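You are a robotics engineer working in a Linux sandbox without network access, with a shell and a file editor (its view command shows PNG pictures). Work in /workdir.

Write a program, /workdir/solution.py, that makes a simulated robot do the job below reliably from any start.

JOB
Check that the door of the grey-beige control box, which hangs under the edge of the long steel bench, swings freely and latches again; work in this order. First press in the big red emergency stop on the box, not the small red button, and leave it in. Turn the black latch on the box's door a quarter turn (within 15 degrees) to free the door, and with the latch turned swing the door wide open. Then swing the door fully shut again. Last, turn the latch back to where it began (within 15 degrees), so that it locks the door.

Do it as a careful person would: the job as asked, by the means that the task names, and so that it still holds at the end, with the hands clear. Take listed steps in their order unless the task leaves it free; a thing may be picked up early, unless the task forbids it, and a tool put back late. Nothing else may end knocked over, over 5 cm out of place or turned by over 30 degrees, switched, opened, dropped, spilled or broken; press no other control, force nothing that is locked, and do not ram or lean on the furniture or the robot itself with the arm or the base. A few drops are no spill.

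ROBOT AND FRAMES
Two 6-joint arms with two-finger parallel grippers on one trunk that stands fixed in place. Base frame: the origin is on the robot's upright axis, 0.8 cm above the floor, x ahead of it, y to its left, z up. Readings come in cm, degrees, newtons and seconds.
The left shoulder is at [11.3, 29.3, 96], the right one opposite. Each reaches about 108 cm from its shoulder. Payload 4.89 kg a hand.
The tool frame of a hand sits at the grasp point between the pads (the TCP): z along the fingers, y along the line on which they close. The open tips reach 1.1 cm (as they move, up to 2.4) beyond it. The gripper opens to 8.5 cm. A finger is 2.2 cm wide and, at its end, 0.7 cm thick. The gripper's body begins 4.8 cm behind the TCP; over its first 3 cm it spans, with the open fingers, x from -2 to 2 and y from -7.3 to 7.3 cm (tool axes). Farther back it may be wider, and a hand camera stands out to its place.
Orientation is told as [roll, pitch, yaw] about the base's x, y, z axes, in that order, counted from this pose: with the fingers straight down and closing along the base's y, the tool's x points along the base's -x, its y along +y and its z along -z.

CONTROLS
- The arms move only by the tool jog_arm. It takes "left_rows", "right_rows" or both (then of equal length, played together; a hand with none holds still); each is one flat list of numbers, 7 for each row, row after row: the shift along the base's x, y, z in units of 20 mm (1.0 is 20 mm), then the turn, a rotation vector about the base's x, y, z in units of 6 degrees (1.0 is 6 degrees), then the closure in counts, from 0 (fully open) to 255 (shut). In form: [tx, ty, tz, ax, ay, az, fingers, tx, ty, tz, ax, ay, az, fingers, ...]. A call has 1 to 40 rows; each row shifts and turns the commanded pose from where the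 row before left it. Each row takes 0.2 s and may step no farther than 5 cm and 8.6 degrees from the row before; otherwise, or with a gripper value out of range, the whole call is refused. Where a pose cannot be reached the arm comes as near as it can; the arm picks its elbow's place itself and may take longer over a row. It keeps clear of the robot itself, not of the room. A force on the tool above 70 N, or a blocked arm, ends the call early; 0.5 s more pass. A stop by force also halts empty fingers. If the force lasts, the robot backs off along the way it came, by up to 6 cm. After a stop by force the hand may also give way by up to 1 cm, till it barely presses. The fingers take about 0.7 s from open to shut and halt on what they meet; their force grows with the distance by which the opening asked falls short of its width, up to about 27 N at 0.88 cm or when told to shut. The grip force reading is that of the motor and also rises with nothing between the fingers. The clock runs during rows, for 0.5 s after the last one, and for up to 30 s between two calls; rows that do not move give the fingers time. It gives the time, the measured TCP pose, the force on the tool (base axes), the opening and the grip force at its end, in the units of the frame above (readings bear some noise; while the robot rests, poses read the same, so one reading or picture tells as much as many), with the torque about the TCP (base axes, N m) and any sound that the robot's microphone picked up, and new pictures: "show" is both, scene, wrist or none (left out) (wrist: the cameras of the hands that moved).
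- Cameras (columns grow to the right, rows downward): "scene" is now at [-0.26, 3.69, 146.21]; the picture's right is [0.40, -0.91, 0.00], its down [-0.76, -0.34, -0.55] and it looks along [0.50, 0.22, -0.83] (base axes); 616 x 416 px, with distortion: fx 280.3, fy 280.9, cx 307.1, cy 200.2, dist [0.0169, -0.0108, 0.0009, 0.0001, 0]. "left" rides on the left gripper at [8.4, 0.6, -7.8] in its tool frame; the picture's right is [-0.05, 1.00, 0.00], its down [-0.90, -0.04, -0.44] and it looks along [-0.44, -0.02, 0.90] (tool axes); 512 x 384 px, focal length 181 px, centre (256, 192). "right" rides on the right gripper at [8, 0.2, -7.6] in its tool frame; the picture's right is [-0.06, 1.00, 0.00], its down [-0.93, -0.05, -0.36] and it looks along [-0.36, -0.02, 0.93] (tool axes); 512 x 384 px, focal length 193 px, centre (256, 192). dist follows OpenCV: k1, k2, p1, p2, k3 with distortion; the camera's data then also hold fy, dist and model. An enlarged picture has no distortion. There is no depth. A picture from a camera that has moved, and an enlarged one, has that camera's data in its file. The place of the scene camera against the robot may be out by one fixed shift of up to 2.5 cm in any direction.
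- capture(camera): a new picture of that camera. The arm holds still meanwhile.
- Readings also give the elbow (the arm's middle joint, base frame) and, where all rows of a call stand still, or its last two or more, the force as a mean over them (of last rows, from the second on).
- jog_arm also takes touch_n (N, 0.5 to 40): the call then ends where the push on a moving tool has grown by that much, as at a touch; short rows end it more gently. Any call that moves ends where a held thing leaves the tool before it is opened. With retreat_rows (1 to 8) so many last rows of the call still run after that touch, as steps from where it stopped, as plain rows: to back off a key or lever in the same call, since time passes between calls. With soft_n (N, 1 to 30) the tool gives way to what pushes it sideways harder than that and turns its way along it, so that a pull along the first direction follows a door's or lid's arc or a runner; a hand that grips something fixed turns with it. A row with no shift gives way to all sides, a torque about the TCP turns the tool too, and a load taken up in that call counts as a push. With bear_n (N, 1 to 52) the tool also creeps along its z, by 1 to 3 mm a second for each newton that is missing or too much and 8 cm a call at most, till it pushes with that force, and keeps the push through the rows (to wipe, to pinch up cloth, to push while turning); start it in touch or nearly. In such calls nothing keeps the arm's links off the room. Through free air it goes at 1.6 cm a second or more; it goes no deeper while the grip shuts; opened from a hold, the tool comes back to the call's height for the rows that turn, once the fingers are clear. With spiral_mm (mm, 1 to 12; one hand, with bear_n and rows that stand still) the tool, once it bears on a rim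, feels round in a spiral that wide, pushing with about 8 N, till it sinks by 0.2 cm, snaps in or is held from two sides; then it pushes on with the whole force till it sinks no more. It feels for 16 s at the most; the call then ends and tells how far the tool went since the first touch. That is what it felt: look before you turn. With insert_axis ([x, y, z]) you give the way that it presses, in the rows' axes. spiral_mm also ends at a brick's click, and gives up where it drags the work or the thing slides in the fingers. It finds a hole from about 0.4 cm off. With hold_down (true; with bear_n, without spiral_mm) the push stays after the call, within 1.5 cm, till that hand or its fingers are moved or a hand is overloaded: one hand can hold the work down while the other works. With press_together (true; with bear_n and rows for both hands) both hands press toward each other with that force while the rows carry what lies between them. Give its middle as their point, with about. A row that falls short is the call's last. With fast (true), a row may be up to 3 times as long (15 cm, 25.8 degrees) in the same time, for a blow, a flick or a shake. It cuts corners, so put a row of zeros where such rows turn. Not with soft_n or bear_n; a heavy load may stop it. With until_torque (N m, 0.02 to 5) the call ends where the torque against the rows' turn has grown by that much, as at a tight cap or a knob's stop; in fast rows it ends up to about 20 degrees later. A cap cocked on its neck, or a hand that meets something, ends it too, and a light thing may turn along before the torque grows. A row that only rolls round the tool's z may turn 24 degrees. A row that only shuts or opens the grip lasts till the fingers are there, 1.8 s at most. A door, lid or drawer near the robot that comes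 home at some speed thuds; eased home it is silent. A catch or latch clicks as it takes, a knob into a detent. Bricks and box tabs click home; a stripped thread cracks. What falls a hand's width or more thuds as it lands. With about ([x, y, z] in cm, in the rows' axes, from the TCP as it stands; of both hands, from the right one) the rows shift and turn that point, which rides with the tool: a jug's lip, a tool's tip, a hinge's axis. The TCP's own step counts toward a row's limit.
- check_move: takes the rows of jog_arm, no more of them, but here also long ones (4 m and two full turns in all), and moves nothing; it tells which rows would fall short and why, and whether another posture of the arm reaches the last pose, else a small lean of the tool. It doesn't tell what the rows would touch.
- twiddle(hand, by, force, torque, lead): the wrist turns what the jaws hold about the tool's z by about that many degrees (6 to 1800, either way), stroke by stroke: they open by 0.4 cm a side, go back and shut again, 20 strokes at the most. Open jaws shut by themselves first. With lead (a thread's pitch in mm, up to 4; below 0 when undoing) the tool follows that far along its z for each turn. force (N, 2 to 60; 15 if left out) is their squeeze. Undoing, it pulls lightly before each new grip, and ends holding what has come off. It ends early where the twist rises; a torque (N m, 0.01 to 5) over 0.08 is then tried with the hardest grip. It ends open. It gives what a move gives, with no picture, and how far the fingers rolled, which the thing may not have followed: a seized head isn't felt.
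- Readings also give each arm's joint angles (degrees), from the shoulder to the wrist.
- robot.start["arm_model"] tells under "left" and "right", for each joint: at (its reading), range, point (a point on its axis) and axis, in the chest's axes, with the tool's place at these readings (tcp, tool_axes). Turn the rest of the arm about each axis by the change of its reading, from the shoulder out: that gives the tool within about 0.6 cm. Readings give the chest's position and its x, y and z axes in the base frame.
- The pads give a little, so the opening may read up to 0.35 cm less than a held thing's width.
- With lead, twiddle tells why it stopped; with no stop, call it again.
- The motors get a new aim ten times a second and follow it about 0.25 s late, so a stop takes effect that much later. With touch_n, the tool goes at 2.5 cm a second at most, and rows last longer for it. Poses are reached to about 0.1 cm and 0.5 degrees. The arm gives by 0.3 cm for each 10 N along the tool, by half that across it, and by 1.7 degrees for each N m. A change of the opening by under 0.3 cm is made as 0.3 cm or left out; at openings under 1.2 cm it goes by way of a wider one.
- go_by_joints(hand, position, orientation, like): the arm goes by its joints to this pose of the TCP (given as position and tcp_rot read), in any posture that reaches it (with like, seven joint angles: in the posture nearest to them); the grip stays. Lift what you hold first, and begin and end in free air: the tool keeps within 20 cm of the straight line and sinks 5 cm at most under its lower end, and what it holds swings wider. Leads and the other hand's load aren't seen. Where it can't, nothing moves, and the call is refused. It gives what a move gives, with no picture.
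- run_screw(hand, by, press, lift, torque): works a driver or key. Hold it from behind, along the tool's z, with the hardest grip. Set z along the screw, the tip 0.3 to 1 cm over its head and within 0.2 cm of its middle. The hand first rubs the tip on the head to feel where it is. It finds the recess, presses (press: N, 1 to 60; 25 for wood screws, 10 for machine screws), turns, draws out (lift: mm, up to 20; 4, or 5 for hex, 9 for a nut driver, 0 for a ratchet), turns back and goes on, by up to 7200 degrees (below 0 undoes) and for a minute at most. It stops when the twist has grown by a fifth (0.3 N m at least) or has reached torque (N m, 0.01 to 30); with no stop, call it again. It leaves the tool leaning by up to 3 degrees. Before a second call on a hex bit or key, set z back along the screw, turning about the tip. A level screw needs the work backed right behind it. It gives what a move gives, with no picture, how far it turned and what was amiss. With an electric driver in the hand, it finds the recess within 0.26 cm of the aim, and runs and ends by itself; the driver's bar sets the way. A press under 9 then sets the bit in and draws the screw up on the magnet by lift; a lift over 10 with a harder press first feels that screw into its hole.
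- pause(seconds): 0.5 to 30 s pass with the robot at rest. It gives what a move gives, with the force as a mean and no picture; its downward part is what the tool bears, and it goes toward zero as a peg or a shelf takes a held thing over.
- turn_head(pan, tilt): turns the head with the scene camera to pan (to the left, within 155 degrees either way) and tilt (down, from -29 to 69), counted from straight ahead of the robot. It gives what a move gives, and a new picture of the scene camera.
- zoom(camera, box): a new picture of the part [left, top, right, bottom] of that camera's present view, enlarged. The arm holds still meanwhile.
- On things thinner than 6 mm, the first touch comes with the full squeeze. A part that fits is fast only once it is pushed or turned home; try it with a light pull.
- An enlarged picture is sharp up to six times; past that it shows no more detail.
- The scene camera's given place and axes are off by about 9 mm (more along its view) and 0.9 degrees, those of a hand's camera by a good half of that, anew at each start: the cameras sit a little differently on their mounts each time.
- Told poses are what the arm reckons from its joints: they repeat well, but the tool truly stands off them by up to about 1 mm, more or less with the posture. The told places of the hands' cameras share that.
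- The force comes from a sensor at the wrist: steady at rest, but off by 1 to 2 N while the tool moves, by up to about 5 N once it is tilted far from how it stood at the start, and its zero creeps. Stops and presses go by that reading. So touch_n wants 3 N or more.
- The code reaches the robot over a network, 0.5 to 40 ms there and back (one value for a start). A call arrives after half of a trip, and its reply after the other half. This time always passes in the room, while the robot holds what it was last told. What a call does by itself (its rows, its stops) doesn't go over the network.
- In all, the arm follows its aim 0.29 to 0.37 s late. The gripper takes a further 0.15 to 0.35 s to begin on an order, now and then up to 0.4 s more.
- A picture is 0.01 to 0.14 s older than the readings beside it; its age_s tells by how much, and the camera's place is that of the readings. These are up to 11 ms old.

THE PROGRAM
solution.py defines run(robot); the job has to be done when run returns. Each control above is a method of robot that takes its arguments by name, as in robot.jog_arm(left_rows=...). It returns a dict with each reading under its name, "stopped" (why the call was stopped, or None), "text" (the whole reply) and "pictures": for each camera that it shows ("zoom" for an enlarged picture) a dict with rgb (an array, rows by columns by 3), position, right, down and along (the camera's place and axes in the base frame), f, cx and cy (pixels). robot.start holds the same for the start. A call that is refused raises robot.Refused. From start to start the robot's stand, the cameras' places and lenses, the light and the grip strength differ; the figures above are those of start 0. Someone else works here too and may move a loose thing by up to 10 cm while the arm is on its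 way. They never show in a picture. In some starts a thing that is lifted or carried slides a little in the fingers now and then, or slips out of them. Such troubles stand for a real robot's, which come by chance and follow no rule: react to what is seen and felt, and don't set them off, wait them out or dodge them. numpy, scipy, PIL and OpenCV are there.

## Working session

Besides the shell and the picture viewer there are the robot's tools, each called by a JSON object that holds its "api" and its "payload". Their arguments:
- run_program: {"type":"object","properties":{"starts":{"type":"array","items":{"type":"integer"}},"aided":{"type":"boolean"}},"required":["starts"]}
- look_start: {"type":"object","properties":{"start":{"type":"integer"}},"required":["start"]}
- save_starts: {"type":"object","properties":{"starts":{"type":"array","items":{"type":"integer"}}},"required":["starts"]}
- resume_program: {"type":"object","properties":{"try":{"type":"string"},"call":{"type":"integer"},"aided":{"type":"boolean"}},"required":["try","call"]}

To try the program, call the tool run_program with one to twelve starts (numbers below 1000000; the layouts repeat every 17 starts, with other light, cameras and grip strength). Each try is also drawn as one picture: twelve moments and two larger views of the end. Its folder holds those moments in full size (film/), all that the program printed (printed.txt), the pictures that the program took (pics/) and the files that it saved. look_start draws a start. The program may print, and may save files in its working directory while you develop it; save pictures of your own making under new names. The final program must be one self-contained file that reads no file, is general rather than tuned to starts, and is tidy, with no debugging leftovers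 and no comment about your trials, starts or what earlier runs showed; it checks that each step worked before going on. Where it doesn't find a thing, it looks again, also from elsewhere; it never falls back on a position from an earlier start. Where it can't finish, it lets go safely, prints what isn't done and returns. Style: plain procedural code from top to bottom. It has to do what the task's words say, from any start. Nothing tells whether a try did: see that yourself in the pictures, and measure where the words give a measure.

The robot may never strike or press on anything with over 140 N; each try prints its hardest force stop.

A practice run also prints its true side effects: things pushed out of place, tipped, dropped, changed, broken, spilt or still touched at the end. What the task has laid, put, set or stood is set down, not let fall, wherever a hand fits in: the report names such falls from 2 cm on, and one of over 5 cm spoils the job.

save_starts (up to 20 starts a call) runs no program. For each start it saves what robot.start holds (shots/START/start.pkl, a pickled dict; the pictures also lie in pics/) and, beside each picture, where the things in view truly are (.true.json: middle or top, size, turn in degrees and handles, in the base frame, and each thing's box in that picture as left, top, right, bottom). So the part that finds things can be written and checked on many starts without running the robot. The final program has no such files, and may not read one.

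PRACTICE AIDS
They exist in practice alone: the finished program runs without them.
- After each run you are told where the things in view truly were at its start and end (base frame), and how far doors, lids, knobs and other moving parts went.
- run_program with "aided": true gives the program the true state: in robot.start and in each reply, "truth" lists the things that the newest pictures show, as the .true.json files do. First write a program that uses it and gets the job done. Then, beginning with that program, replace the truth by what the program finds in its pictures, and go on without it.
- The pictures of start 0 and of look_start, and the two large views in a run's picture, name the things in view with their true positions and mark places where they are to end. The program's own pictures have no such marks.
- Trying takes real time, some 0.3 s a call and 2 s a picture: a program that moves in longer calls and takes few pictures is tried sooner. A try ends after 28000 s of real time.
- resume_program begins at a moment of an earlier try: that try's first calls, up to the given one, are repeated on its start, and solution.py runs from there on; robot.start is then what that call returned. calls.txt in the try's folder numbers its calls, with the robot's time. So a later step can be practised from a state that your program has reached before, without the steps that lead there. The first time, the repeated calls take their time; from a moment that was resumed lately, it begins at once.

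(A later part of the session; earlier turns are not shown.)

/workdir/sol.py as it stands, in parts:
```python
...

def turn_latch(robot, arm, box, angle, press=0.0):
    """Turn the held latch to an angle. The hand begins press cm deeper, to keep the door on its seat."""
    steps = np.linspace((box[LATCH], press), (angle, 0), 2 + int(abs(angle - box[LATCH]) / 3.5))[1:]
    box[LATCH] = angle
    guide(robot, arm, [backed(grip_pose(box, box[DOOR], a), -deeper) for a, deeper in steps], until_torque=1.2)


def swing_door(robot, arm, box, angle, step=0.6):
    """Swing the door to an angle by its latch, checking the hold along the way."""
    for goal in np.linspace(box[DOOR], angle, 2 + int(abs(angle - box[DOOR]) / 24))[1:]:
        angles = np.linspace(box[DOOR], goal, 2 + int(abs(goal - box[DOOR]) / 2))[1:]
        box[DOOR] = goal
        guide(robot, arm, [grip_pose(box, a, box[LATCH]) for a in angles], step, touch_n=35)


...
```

{"api": "run_program", "payload": {"starts": [5100,5101,5102,5103,5104,5105,5106,5107,5108]}}

```text
start 5100: the program ran to its end; ended at 232 s after 59 calls; force stops 0; side effects: none; picture: runs/014_start5100/film.png
truly, at the start (base frame, cm): line control box emergency stop middle [85.5, 19.3, 62.2], slid to 0.0 (shut 0.0, open 0.9); control box latch middle [87.6, 25.7, 51.5], turned to 0.0 degrees (shut 0.0, open 90.0); control box door middle [89.1, 21.4, 45.2], turned to 0.0 degrees (shut 0.0, open 100.0); carton blank middle [86.3, -13.4, 79.6], turned -86.0 degrees; carton blank middle [86.3, -14.3, 79.8], turned -86.0 degrees; carton blank middle [86.7, -13.9, 79.3], turned -87.0 degrees; carton blank middle [89.1, 1.7, 79.9], turned -167.0 degrees; carton blank middle [89.1, 2.0, 79.8], turned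 -170.0 degrees; carton blank middle [89.1, 2.3, 79.6], turned -173.0 degrees; carton blank middle [89.1, 2.6, 79.4], turned -176.0 degrees; drive shaft middle [83.4, -22.7, 59.2], turned to 0.0 degrees (shut 0.0, open 360.0); cardboard pad middle [91.0, 23.7, 79.4], turned -180.0 degrees; carton blank middle [91.5, -31.7, 79.4], turned -154.0 degrees; carton blank middle [101.8, -10.9, 79.4], turned -148.0 degrees; carton blank middle [102.2, -11.3, 79.6], turned -153.0 degrees
truly, at the end (base frame, cm): line control box emergency stop middle [86.4, 19.3, 62.2], slid to 0.9 (shut 0.0, open 0.9); control box latch middle [87.6, 25.7, 51.5], turned to 6.6 degrees (shut 0.0, open 90.0); control box door middle [89.1, 21.4, 45.2], turned to 0.0 degrees (shut 0.0, open 100.0); line drive button middle [87.6, 23.8, 62.0], slid to -0.0 (shut 0.0, open 0.4); cardboard pad middle [91.0, 23.7, 79.4], turned -180.0 degrees; carton blank middle [89.1, 2.6, 79.4], turned -176.0 degrees; carton blank middle [89.1, 2.3, 79.6], turned -173.0 degrees; carton blank middle [89.1, 2.0, 79.8], turned -170.0 degrees; carton blank middle [89.1, 1.7, 79.9], turned -167.0 degrees; drive shaft middle [83.4, -22.7, 59.2], turned to 0.0 degrees (shut 0.0, open 360.0)
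truly, parts that move: line control box emergency stop slides from 0 (shut) to 9 (open) mm: 0 at the start, 0 to 9 on the way, 9 at the end; control box latch turns from 0 (shut) to 90 (open) degrees: 0 at the start, 0 to 90 on the way, 6.6 at the end; control box door turns from 0 (shut) to 100 (open) degrees: 0 at the start, 0 to 95.4 on the way, 0 at the end; drive shaft turns from 0 (shut) to 360 (open) degrees: 0 at the start, 0 to 0 on the way, 0 at the end; line drive button slides from 0 (shut) to 4 (open) mm: -0 at the start, -0 to -0 on the way, -0 at the end; line control box isolator switch turns from 0 (shut) to 90 (open) degrees: 90 at the start, 90 to 90 on the way, 90 at the end
Done: stop in by 0.9 cm, door at 0.2 degrees, latch at 7.1.

start 5101: the program ran to its end; ended at 245 s after 66 calls; force stops 0; side effects: none; picture: runs/014_start5101/film.png
truly, at the start (base frame, cm): line control box emergency stop middle [80.4, 9.9, 63.5], slid to 0.0 (shut 0.0, open 0.9); control box latch middle [82.7, 16.3, 52.7], turned to 0.0 degrees (shut 0.0, open 90.0); control box door middle [84.1, 11.9, 46.5], turned to 0.0 degrees (shut 0.0, open 100.0); carton blank middle [80.3, -22.8, 80.8], turned -88.0 degrees; carton blank middle [80.3, -23.7, 81.1], turned -87.0 degrees; carton blank middle [83.6, -7.7, 81.2], turned -168.0 degrees; carton blank middle [83.6, -7.4, 81.0], turned -171.0 degrees; carton blank middle [83.6, -7.1, 80.8], turned -174.0 degrees; carton blank middle [83.6, -6.8, 80.6], turned -177.0 degrees; carton blank middle [90.4, -22.5, 80.7], turned -173.0 degrees; carton blank middle [90.6, -23.1, 80.9], turned -178.0 degrees; drive shaft middle [77.2, -32.0, 60.4], turned to 0.0 degrees (shut 0.0, open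 360.0); carton blank middle [89.0, -40.0, 80.7], turned -154.0 degrees; tape measure middle [79.4, 45.9, 82.2], turned -173.0 degrees; line drive button middle [82.6, 14.3, 63.2], slid to -0.0 (shut 0.0, open 0.4); cardboard pad middle [86.0, 14.2, 80.7], turned 179.0 degrees
truly, at the end (base frame, cm): line control box emergency stop middle [81.3, 9.9, 63.5], slid to 0.9 (shut 0.0, open 0.9); control box latch middle [82.7, 16.3, 52.7], turned to 6.7 degrees (shut 0.0, open 90.0); control box door middle [84.1, 11.9, 46.5], turned to 0.0 degrees (shut 0.0, open 100.0); line drive button middle [82.6, 14.3, 63.2], slid to -0.0 (shut 0.0, open 0.4); cardboard pad middle [86.0, 14.2, 80.7], turned 179.0 degrees; carton blank middle [83.6, -6.8, 80.6], turned -177.0 degrees; carton blank middle [83.6, -7.1, 80.8], turned -174.0 degrees; carton blank middle [83.6, -7.4, 81.0], turned -171.0 degrees; carton blank middle [83.6, -7.7, 81.2], turned -168.0 degrees; drive shaft middle [77.2, -32.0, 60.4], turned to 0.0 degrees (shut 0.0, open 360.0)
truly, parts that move: line control box emergency stop slides from 0 (shut) to 9 (open) mm: 0 at the start, 0 to 9 on the way, 9 at the end; control box latch turns from 0 (shut) to 90 (open) degrees: 0 at the start, 0 to 90 on the way, 6.7 at the end; control box door turns from 0 (shut) to 100 (open) degrees: 0 at the start, 0 to 94.6 on the way, 0 at the end; drive shaft turns from 0 (shut) to 360 (open) degrees: 0 at the start, 0 to 0 on the way, 0 at the end; line drive button slides from 0 (shut) to 4 (open) mm: -0 at the start, -0 to -0 on the way, -0 at the end; line control box isolator switch turns from 0 (shut) to 90 (open) degrees: 90 at the start, 90 to 90 on the way, 90 at the end
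Done: stop in by 1.0 cm, door at 0.2 degrees, latch at 7.3.

start 5102: the program ran to its end; ended at 231 s after 58 calls; force stops 0; side effects: none; picture: runs/014_start5102/film.png
truly, at the start (base frame, cm): line control box emergency stop middle [88.4, 17.6, 62.8], slid to 0.0 (shut 0.0, open 0.9); control box latch middle [90.5, 24.1, 52.1], turned to 0.0 degrees (shut 0.0, open 90.0); control box door middle [92.0, 19.8, 45.8], turned to 0.0 degrees (shut 0.0, open 100.0); tape measure middle [93.6, 54.4, 81.6], turned -148.0 degrees; cardboard pad middle [93.9, 22.1, 80.0], turned -179.0 degrees; carton blank middle [89.6, -15.9, 80.4], turned -85.0 degrees; line drive button middle [90.4, 22.1, 62.5], slid to -0.0 (shut 0.0, open 0.4); carton blank middle [92.3, 0.1, 80.5], turned -166.0 degrees; carton blank middle [92.2, 0.4, 80.4], turned -169.0 degrees; carton blank middle [92.2, 0.7, 80.2], turned -172.0 degrees; carton blank middle [92.2, 1.0, 80.0], turned -175.0 degrees; drive shaft middle [86.8, -24.4, 59.8], turned to 0.0 degrees (shut 0.0, open 360.0)
truly, at the end (base frame, cm): line control box emergency stop middle [89.3, 17.6, 62.8], slid to 0.9 (shut 0.0, open 0.9); control box latch middle [90.5, 24.1, 52.0], turned to 6.4 degrees (shut 0.0, open 90.0); control box door middle [92.0, 19.8, 45.8], turned to 0.0 degrees (shut 0.0, open 100.0); line drive button middle [90.4, 22.1, 62.5], slid to -0.0 (shut 0.0, open 0.4); cardboard pad middle [93.9, 22.1, 80.0], turned -179.0 degrees; carton blank middle [92.2, 1.0, 80.0], turned -175.0 degrees; carton blank middle [92.2, 0.7, 80.2], turned -172.0 degrees; carton blank middle [92.2, 0.4, 80.4], turned -169.0 degrees; carton blank middle [92.3, 0.1, 80.5], turned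 -166.0 degrees; drive shaft middle [86.8, -24.4, 59.8], turned to 0.0 degrees (shut 0.0, open 360.0)
truly, parts that move: line control box emergency stop slides from 0 (shut) to 9 (open) mm: 0 at the start, 0 to 9 on the way, 9 at the end; control box latch turns from 0 (shut) to 90 (open) degrees: 0 at the start, 0 to 90 on the way, 6.4 at the end; control box door turns from 0 (shut) to 100 (open) degrees: 0 at the start, 0 to 95 on the way, 0 at the end; line drive button slides from 0 (shut) to 4 (open) mm: -0 at the start, -0 to -0 on the way, -0 at the end; drive shaft turns from 0 (shut) to 360 (open) degrees: 0 at the start, 0 to 0 on the way, 0 at the end; line control box isolator switch turns from 0 (shut) to 90 (open) degrees: 90 at the start, 90 to 90 on the way, 90 at the end
Done: stop in by 0.9 cm, door at -0.0 degrees, latch at 7.1.

start 5103: the program ran to its end; ended at 235 s after 65 calls; force stops 0; side effects: none; picture: runs/014_start5103/film.png
truly, at the start (base frame, cm): line control box emergency stop middle [70.9, 18.0, 63.7], slid to 0.0 (shut 0.0, open 0.9); control box latch middle [73.2, 24.4, 53.0], turned to 0.0 degrees (shut 0.0, open 90.0); control box door middle [74.6, 20.1, 46.7], turned to 0.0 degrees (shut 0.0, open 100.0); carton blank middle [71.3, -14.7, 81.0], turned -87.0 degrees; carton blank middle [71.3, -15.6, 81.3], turned -87.0 degrees; tape measure middle [74.9, 46.7, 82.5], turned -121.0 degrees; carton blank middle [74.3, 0.4, 81.4], turned -168.0 degrees; carton blank middle [74.3, 0.7, 81.3], turned -171.0 degrees; carton blank middle [74.3, 1.0, 81.1], turned -174.0 degrees; carton blank middle [74.3, 1.3, 80.9], turned -177.0 degrees; carton blank middle [81.6, -14.2, 80.9], turned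 -172.0 degrees; carton blank middle [81.8, -14.7, 81.1], turned -177.0 degrees; drive shaft middle [68.2, -23.9, 60.7], turned to 0.0 degrees (shut 0.0, open 360.0); carton blank middle [78.3, -31.3, 80.9], turned -168.0 degrees; cardboard pad middle [76.5, 22.4, 80.9], turned 179.0 degrees; cardboard pad middle [96.3, 50.1, 80.9], turned 179.0 degrees
truly, at the end (base frame, cm): line control box emergency stop middle [71.8, 18.0, 63.7], slid to 0.9 (shut 0.0, open 0.9); control box latch middle [73.1, 24.4, 52.9], turned to 6.2 degrees (shut 0.0, open 90.0); control box door middle [74.6, 20.1, 46.7], turned to 0.3 degrees (shut 0.0, open 100.0); line drive button middle [73.1, 22.5, 63.4], slid to -0.0 (shut 0.0, open 0.4); inner plug middle [64.6, -54.9, 81.7], turned 179.0 degrees; cardboard pad middle [76.5, 22.4, 80.9], turned 179.0 degrees; carton blank middle [74.3, 1.3, 80.9], turned -177.0 degrees; carton blank middle [74.3, 1.0, 81.1], turned -174.0 degrees; carton blank middle [74.3, 0.7, 81.3], turned -171.0 degrees; carton blank middle [74.3, 0.4, 81.4], turned -168.0 degrees; drive shaft middle [68.2, -23.9, 60.7], turned to 0.0 degrees (shut 0.0, open 360.0)
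truly, parts that move: line control box emergency stop slides from 0 (shut) to 9 (open) mm: 0 at the start, 0 to 9 on the way, 9 at the end; control box latch turns from 0 (shut) to 90 (open) degrees: 0 at the start, 0 to 89.9 on the way, 6.2 at the end; control box door turns from 0 (shut) to 100 (open) degrees: 0 at the start, 0 to 95 on the way, 0.3 at the end; drive shaft turns from 0 (shut) to 360 (open) degrees: 0 at the start, 0 to 0 on the way, 0 at the end; line drive button slides from 0 (shut) to 4 (open) mm: -0 at the start, -0 to -0 on the way, -0 at the end; line control box isolator switch turns from 0 (shut) to 90 (open) degrees: 90 at the start, 90 to 90 on the way, 90 at the end
Done: stop in by 1.0 cm, door at -0.2 degrees, latch at 6.8.

start 5104: the program ran to its end; ended at 225 s after 57 calls; force stops 0; side effects: none; picture: runs/014_start5104/film.png
truly, at the start (base frame, cm): line control box emergency stop middle [84.8, 23.4, 62.2], slid to 0.0 (shut 0.0, open 0.9); control box latch middle [87.2, 29.7, 51.4], turned to 0.0 degrees (shut 0.0, open 90.0); control box door middle [88.5, 25.4, 45.1], turned to 0.0 degrees (shut 0.0, open 100.0); tape measure middle [87.7, 60.0, 80.9], turned -149.0 degrees; carton blank middle [84.4, -9.3, 79.5], turned -89.0 degrees; carton blank middle [84.4, -10.2, 79.8], turned -88.0 degrees; carton blank middle [84.8, -9.8, 79.2], turned -89.0 degrees; carton blank middle [87.8, 5.7, 79.9], turned -169.0 degrees; carton blank middle [87.8, 6.0, 79.7], turned -172.0 degrees; carton blank middle [87.8, 6.3, 79.5], turned -175.0 degrees; carton blank middle [87.8, 6.6, 79.3], turned -178.0 degrees; drive shaft middle [81.1, -18.5, 59.1], turned to 0.0 degrees (shut 0.0, open 360.0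); cardboard pad middle [90.5, 27.7, 79.4], turned 178.0 degrees; carton blank middle [96.5, -9.4, 79.5], turned -178.0 degrees; line drive button middle [87.1, 27.8, 61.9], slid to -0.0 (shut 0.0, open 0.4); carton blank middle [87.2, -28.1, 79.4], turned -153.0 degrees
truly, at the end (base frame, cm): line control box emergency stop middle [85.7, 23.4, 62.2], slid to 0.9 (shut 0.0, open 0.9); control box latch middle [87.2, 29.8, 51.4], turned to 6.5 degrees (shut 0.0, open 90.0); control box door middle [88.5, 25.4, 45.1], turned to 0.0 degrees (shut 0.0, open 100.0); line drive button middle [87.1, 27.8, 61.9], slid to -0.0 (shut 0.0, open 0.4); cardboard pad middle [90.5, 27.7, 79.4], turned 178.0 degrees; carton blank middle [87.8, 6.6, 79.3], turned -178.0 degrees; carton blank middle [87.8, 6.3, 79.5], turned -175.0 degrees; carton blank middle [87.8, 6.0, 79.7], turned -172.0 degrees; carton blank middle [87.8, 5.7, 79.9], turned -169.0 degrees; drive shaft middle [81.1, -18.5, 59.1], turned to 0.0 degrees (shut 0.0, open 360.0)
truly, parts that move: line control box emergency stop slides from 0 (shut) to 9 (open) mm: 0 at the start, 0 to 9 on the way, 9 at the end; control box latch turns from 0 (shut) to 90 (open) degrees: 0 at the start, 0 to 90 on the way, 6.5 at the end; control box door turns from 0 (shut) to 100 (open) degrees: 0 at the start, 0 to 94.8 on the way, 0 at the end; drive shaft turns from 0 (shut) to 360 (open) degrees: 0 at the start, 0 to 0 on the way, 0 at the end; line drive button slides from 0 (shut) to 4 (open) mm: -0 at the start, -0 to -0 on the way, -0 at the end; line control box isolator switch turns from 0 (shut) to 90 (open) degrees: 90 at the start, 90 to 90 on the way, 90 at the end
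Done: stop in by 0.9 cm, door at 0.9 degrees, latch at 6.6.

start 5105: the program ran to its end; ended at 225 s after 58 calls; force stops 0; side effects: none; picture: runs/014_start5105/film.png
truly, at the start (base frame, cm): line control box emergency stop middle [78.7, 12.6, 63.4], slid to 0.0 (shut 0.0, open 0.9); control box latch middle [81.6, 18.7, 52.7], turned to 0.0 degrees (shut 0.0, open 90.0); control box door middle [82.6, 14.3, 46.4], turned to 0.0 degrees (shut 0.0, open 100.0); carton blank middle [75.6, -19.9, 80.8], turned -93.0 degrees; carton blank middle [75.6, -20.8, 81.0], turned -93.0 degrees; carton blank middle [80.3, -5.3, 81.2], turned -174.0 degrees; carton blank middle [80.3, -5.0, 81.0], turned -177.0 degrees; carton blank middle [80.3, -4.7, 80.8], turned -180.0 degrees; carton blank middle [80.3, -4.4, 80.6], turned 177.0 degrees; carton blank middle [90.0, -17.8, 80.7], turned -170.0 degrees; carton blank middle [90.3, -18.3, 80.9], turned -175.0 degrees; carton blank middle [81.1, -37.9, 80.6], turned -161.0 degrees; carton blank middle [81.6, -38.1, 80.5], turned -161.0 degrees; snapped rubber band middle [74.2, 34.2, 80.6]; tape measure middle [81.0, 41.1, 82.2], turned -170.0 degrees; drive shaft middle [71.7, -28.8, 60.4], turned to 0.0 degrees (shut 0.0, open 360.0)
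truly, at the end (base frame, cm): line control box emergency stop middle [79.6, 12.5, 63.4], slid to 0.9 (shut 0.0, open 0.9); control box latch middle [81.6, 18.7, 52.7], turned to 6.7 degrees (shut 0.0, open 90.0); control box door middle [82.6, 14.3, 46.4], turned to 0.0 degrees (shut 0.0, open 100.0); line drive button middle [81.3, 16.8, 63.2], slid to -0.0 (shut 0.0, open 0.4); cardboard pad middle [84.7, 16.4, 80.6], turned 173.0 degrees; carton blank middle [80.3, -4.4, 80.6], turned 177.0 degrees; carton blank middle [80.3, -4.7, 80.8], turned -180.0 degrees; carton blank middle [80.3, -5.0, 81.0], turned -177.0 degrees; inner plug middle [68.0, -58.0, 81.3], turned 173.0 degrees; carton blank middle [80.3, -5.3, 81.2], turned -174.0 degrees; drive shaft middle [71.7, -28.8, 60.4], turned to 0.0 degrees (shut 0.0, open 360.0)
truly, parts that move: line control box emergency stop slides from 0 (shut) to 9 (open) mm: 0 at the start, 0 to 9 on the way, 9 at the end; control box latch turns from 0 (shut) to 90 (open) degrees: 0 at the start, 0 to 89.8 on the way, 6.7 at the end; control box door turns from 0 (shut) to 100 (open) degrees: 0 at the start, 0 to 95 on the way, 0 at the end; drive shaft turns from 0 (shut) to 360 (open) degrees: 0 at the start, 0 to 0 on the way, 0 at the end; collar press air knob turns from 0 (shut) to 120 (open) degrees: 0 at the start, 0 to 0 on the way, 0 at the end; line drive button slides from 0 (shut) to 4 (open) mm: -0 at the start, -0 to -0 on the way, -0 at the end
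Done: stop in by 1.0 cm, door at -0.2 degrees, latch at 6.8.

start 5106: the program ran to its end; ended at 236 s after 68 calls; force stops 0; side effects: none; picture: runs/014_start5106/film.png
truly, at the start (base frame, cm): line control box emergency stop middle [71.6, -60.9, 62.8], slid to 0.0 (shut 0.0, open 0.9); control box latch middle [78.0, -58.5, 52.0], turned to 0.0 degrees (shut 0.0, open 90.0); control box door middle [75.6, -62.4, 45.7], turned to 0.0 degrees (shut 0.0, open 100.0); carton blank middle [46.2, -82.8, 80.3], turned -137.0 degrees; carton blank middle [60.4, -74.9, 80.4], turned 142.0 degrees; carton blank middle [60.8, -74.5, 80.1], turned 136.0 degrees; carton blank middle [61.0, -74.3, 79.9], turned 134.0 degrees; drive shaft middle [37.9, -85.9, 59.7], turned to 0.0 degrees (shut 0.0, open 360.0); line drive button middle [76.4, -59.7, 62.5], slid to -0.0 (shut 0.0, open 0.4); cardboard pad middle [78.6, -62.3, 80.0], turned 129.0 degrees
truly, at the end (base frame, cm): line control box emergency stop middle [72.2, -61.6, 62.8], slid to 0.9 (shut 0.0, open 0.9); control box latch middle [78.0, -58.5, 52.0], turned to 5.9 degrees (shut 0.0, open 90.0); control box door middle [75.6, -62.4, 45.7], turned to 0.0 degrees (shut 0.0, open 100.0); line drive button middle [76.4, -59.7, 62.5], slid to -0.0 (shut 0.0, open 0.4); cardboard pad middle [78.6, -62.3, 80.0], turned 129.0 degrees; carton blank middle [61.0, -74.3, 79.9], turned 134.0 degrees; carton blank middle [60.8, -74.5, 80.1], turned 136.0 degrees; carton blank middle [60.6, -74.7, 80.3], turned 139.0 degrees; carton blank middle [60.4, -74.9, 80.4], turned 142.0 degrees; drive shaft middle [37.9, -85.9, 59.7], turned to 0.0 degrees (shut 0.0, open 360.0)
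truly, parts that move: line control box emergency stop slides from 0 (shut) to 9 (open) mm: 0 at the start, 0 to 9 on the way, 9 at the end; control box latch turns from 0 (shut) to 90 (open) degrees: 0 at the start, 0 to 89.7 on the way, 5.9 at the end; control box door turns from 0 (shut) to 100 (open) degrees: 0 at the start, 0 to 95.4 on the way, 0 at the end; drive shaft turns from 0 (shut) to 360 (open) degrees: 0 at the start, 0 to 0 on the way, 0 at the end; line drive button slides from 0 (shut) to 4 (open) mm: -0 at the start, -0 to -0 on the way, -0 at the end; line control box isolator switch turns from 0 (shut) to 90 (open) degrees: 90 at the start, 90 to 90 on the way, 90 at the end
Done: stop in by 1.1 cm, door at -0.1 degrees, latch at 6.9.

start 5107: the program ran to its end; ended at 236 s after 58 calls; force stops 0; side effects: none; picture: runs/014_start5107/film.png
truly, at the start (base frame, cm): line control box emergency stop middle [72.8, 0.9, 62.4], slid to 0.0 (shut 0.0, open 0.9); control box latch middle [75.3, 7.2, 51.7], turned to 0.0 degrees (shut 0.0, open 90.0); control box door middle [76.6, 2.8, 45.4], turned to 0.0 degrees (shut 0.0, open 100.0); carton blank middle [71.8, -31.7, 79.8], turned -90.0 degrees; carton blank middle [71.8, -32.6, 80.0], turned -89.0 degrees; carton blank middle [75.5, -16.8, 80.1], turned -170.0 degrees; carton blank middle [75.5, -16.5, 80.0], turned -173.0 degrees; carton blank middle [75.5, -16.2, 79.8], turned -176.0 degrees; carton blank middle [75.5, -15.9, 79.6], turned -179.0 degrees; carton blank middle [85.2, -30.1, 79.6], turned -173.0 degrees; carton blank middle [85.4, -30.6, 79.8], turned -177.0 degrees; carton blank middle [76.2, -49.2, 79.6], turned -163.0 degrees; carton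 blank middle [76.6, -49.5, 79.5], turned -164.0 degrees; drive shaft middle [68.4, -40.9, 59.4], turned to 0.0 degrees (shut 0.0, open 360.0); cardboard pad middle [78.6, 5.1, 79.6], turned 177.0 degrees; line drive button middle [75.2, 5.3, 62.1], slid to -0.0 (shut 0.0, open 0.4)
truly, at the end (base frame, cm): line control box emergency stop middle [73.7, 0.9, 62.4], slid to 0.9 (shut 0.0, open 0.9); control box latch middle [75.3, 7.2, 51.6], turned to 6.4 degrees (shut 0.0, open 90.0); control box door middle [76.6, 2.8, 45.4], turned to 0.0 degrees (shut 0.0, open 100.0); line drive button middle [75.2, 5.3, 62.1], slid to -0.0 (shut 0.0, open 0.4); cardboard pad middle [78.6, 5.1, 79.6], turned 177.0 degrees; carton blank middle [75.5, -15.9, 79.6], turned -179.0 degrees; carton blank middle [75.5, -16.2, 79.8], turned -176.0 degrees; carton blank middle [75.5, -16.5, 80.0], turned -173.0 degrees; carton blank middle [75.5, -16.8, 80.1], turned -170.0 degrees; drive shaft middle [68.4, -40.9, 59.4], turned to 0.0 degrees (shut 0.0, open 360.0)
truly, parts that move: line control box emergency stop slides from 0 (shut) to 9 (open) mm: 0 at the start, 0 to 9 on the way, 9 at the end; control box latch turns from 0 (shut) to 90 (open) degrees: 0 at the start, 0 to 90 on the way, 6.4 at the end; control box door turns from 0 (shut) to 100 (open) degrees: 0 at the start, 0 to 95.2 on the way, 0 at the end; drive shaft turns from 0 (shut) to 360 (open) degrees: 0 at the start, 0 to 0 on the way, 0 at the end; line drive button slides from 0 (shut) to 4 (open) mm: -0 at the start, -0 to -0 on the way, -0 at the end; carton flap turns from -30 (shut) to 175 (open) degrees: -22.2 at the start, -22.2 to -22.2 on the way, -22.2 at the end
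Done: stop in by 1.1 cm, door at 0.0 degrees, latch at 6.5.

start 5108: the program ran to its end; ended at 217 s after 58 calls; force stops 0; side effects: none; picture: runs/014_start5108/film.png
truly, at the start (base frame, cm): line control box emergency stop middle [79.4, 18.5, 63.3], slid to 0.0 (shut 0.0, open 0.9); control box latch middle [81.9, 24.8, 52.6], turned to 0.0 degrees (shut 0.0, open 90.0); control box door middle [83.2, 20.4, 46.3], turned to 0.0 degrees (shut 0.0, open 100.0); carton blank middle [80.7, -14.1, 80.7], turned -57.0 degrees; snapped rubber band middle [73.6, 39.8, 80.5]; carton blank middle [81.1, -14.9, 80.9], turned -57.0 degrees; carton blank middle [82.1, 0.8, 81.0], turned -170.0 degrees; carton blank middle [82.1, 1.1, 80.9], turned -173.0 degrees; carton blank middle [82.1, 1.4, 80.7], turned -176.0 degrees; carton blank middle [82.1, 1.7, 80.5], turned -179.0 degrees; tape measure middle [86.5, 51.3, 82.1], turned -132.0 degrees; drive shaft middle [75.0, -23.3, 60.3], turned to 0.0 degrees (shut 0.0, open 360.0); carton blank middle [92.0, -11.7, 80.5], turned -171.0 degrees; carton blank middle [84.7, -31.1, 80.5], turned -170.0 degrees; carton blank middle [92.2, -12.2, 80.7], turned -176.0 degrees; cardboard pad middle [85.2, 22.6, 80.5], turned 177.0 degrees
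truly, at the end (base frame, cm): line control box emergency stop middle [80.3, 18.4, 63.3], slid to 0.9 (shut 0.0, open 0.9); control box latch middle [81.9, 24.8, 52.6], turned to 6.3 degrees (shut 0.0, open 90.0); control box door middle [83.1, 20.4, 46.3], turned to 0.4 degrees (shut 0.0, open 100.0); line drive button middle [81.8, 22.9, 63.0], slid to -0.0 (shut 0.0, open 0.4); cardboard pad middle [85.2, 22.6, 80.5], turned 177.0 degrees; carton blank middle [82.1, 1.7, 80.5], turned -179.0 degrees; carton blank middle [82.1, 1.4, 80.7], turned -176.0 degrees; carton blank middle [82.1, 1.1, 80.9], turned -173.0 degrees; carton blank middle [82.1, 0.8, 81.0], turned -170.0 degrees; inner plug middle [72.7, -58.7, 81.2], turned 129.0 degrees; drive shaft middle [75.0, -23.3, 60.3], turned to 0.0 degrees (shut 0.0, open 360.0)
truly, parts that move: line control box emergency stop slides from 0 (shut) to 9 (open) mm: 0 at the start, 0 to 9 on the way, 9 at the end; control box latch turns from 0 (shut) to 90 (open) degrees: 0 at the start, 0 to 89.5 on the way, 6.3 at the end; control box door turns from 0 (shut) to 100 (open) degrees: 0 at the start, 0 to 95.7 on the way, 0.4 at the end; drive shaft turns from 0 (shut) to 360 (open) degrees: 0 at the start, 0 to 0 on the way, 0 at the end; line drive button slides from 0 (shut) to 4 (open) mm: -0 at the start, -0 to -0 on the way, -0 at the end
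Done: stop in by 0.9 cm, door at 0.6 degrees, latch at 6.7.
```

```bash
cd /workdir && python3 - <<'E'
s=open('sol.py').read(); v=open('sol_v1.py').read()
cut=lambda t:t[t.index("def turn_latch"):t.index("def swing_door")]
s=s.replace(cut(s),cut(v))
open('sol.py','w').write(s)
E
cp sol.py solution.py; diff sol_v1.py solution.py; md5sum solution.py; python3 -c "print(73109%17)"
```

```text
29c29
< SHUT, AJAR = 255, 160            # closures
---
> SHUT, AJAR, OPEN = 255, 160, 0   # closures
41,42c41,42
< WIDE, CLOSED = 92, 1.5           # angles of the door
< SWIVEL = 0.85                    # share of the door's turn that the hand does not follow
---
> WIDE, CLOSED = 96, 2             # angles of the door
> SWIVEL = 0.82                    # share of the door's turn that the hand does not follow
165,166c165,166
< def likeness(view, box, shifts=np.zeros((1, 2))):
<     """How well the box's outlines lie on edges (about 0 to 1), for each shift in pixels."""
---
> def likeness(view, box, shifts=np.zeros((1, 2)), part=None):
>     """How well the outlines of the box, or of one part, lie on edges (about 0 to 1), for each shift in pixels."""
168c168
<                           for name, _, pixels, normals in outlines(view, box)])
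---
>                           for name, _, pixels, normals in outlines(view, box) if part in (None, name)] or [0.0])
381,382c381,383
<     ahead = robot.start["head pan, tilt"][0]
<     for camera, pan in [("scene", ahead), ("left", None), ("right", None)] + [("scene", p) for p in (0, -45, 45, -90, 90)]:
---
>     looks = [("scene", robot.start["head pan, tilt"][0]), ("left", None), ("right", None)]
>     looks += [("scene", pan) for pan in (0, -45, 45, -90, 90)]
>     for camera, pan in looks:
393c394
<     """An enlarged view of the box's front from the hand, with the fingers at a point of the box frame."""
---
>     """An enlarged view of the box's front from a point of the box frame, with the fingers opened out of the way."""
394a396
>     jog(robot, arm, still(OPEN))
416c418
<             box = fit(views, rough, [(ORIGIN, 5), (YAW, 3), (SCALE, 0.04), (LATCH, 20), (SHIFT, 0.6), (TWIST, 0.6)])
---
>             box = fit(views, rough, [(ORIGIN, 5), (YAW, 3), (SCALE, 0.015), (LATCH, 20), (SHIFT, 0.6), (TWIST, 0.6)])
423,425c425,429
<     """The box with its door, latch and stop as they are now seen to stand."""
<     aside = -8 - 8 * np.sin(np.radians(box[DOOR]))
<     for point in ([-23, aside, 1], [-27, aside - 3, -2], [-27, aside + 4, 3]):
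---
>     """The box with its door, latch and stop as they are now seen to stand. On a wide open door the bar is
>     seen end on and hides its angle, so there it is taken to be as the hand left it."""
>     ranges = {TRAVEL: np.arange(0, 1.3, 0.1), DOOR: np.arange(0, 105, 0.5), LATCH: np.arange(-20, 110, 3)}
>     aside = -20 + 12 * np.cos(np.radians(box[DOOR]))
>     for point in ([-23, aside, 1], [-27, aside - 3, -2], [-27, aside + 1, 4]):
428c432
<         for entry, values in ((TRAVEL, np.arange(0, 1.3, 0.1)), (DOOR, np.arange(0, 105, 0.5)), (LATCH, np.arange(-20, 110, 3))):
---
>         for entry, values in ranges.items():
435c439,442
<         if likeness(view, seen)[0] > LIKELY:
---
>         end_on = seen[DOOR] > 70
>         if end_on:
>             seen[LATCH] = box[LATCH]
>         if likeness(view, seen)[0] > LIKELY and (end_on or likeness(view, seen, part="bar")[0] > LIKELY):
461c468
<     return backed(pose_at(box, bar, axes), FINGERTIP - 0.55 + 0.85 * (door / 90) ** 2)
---
>     return backed(pose_at(box, bar, axes), FINGERTIP - 0.55 + 0.89 * (door / WIDE) ** 2)
536c543
<     for _ in range(4):
---
>     for _ in range(6):
545c552
<         if OPENING in todo and box[DOOR] > WIDE - 8:
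---
>         if OPENING in todo and box[DOOR] > WIDE - 4:
dd23af2fcaf79e4752b9e460fd9ef953  solution.py
9
```

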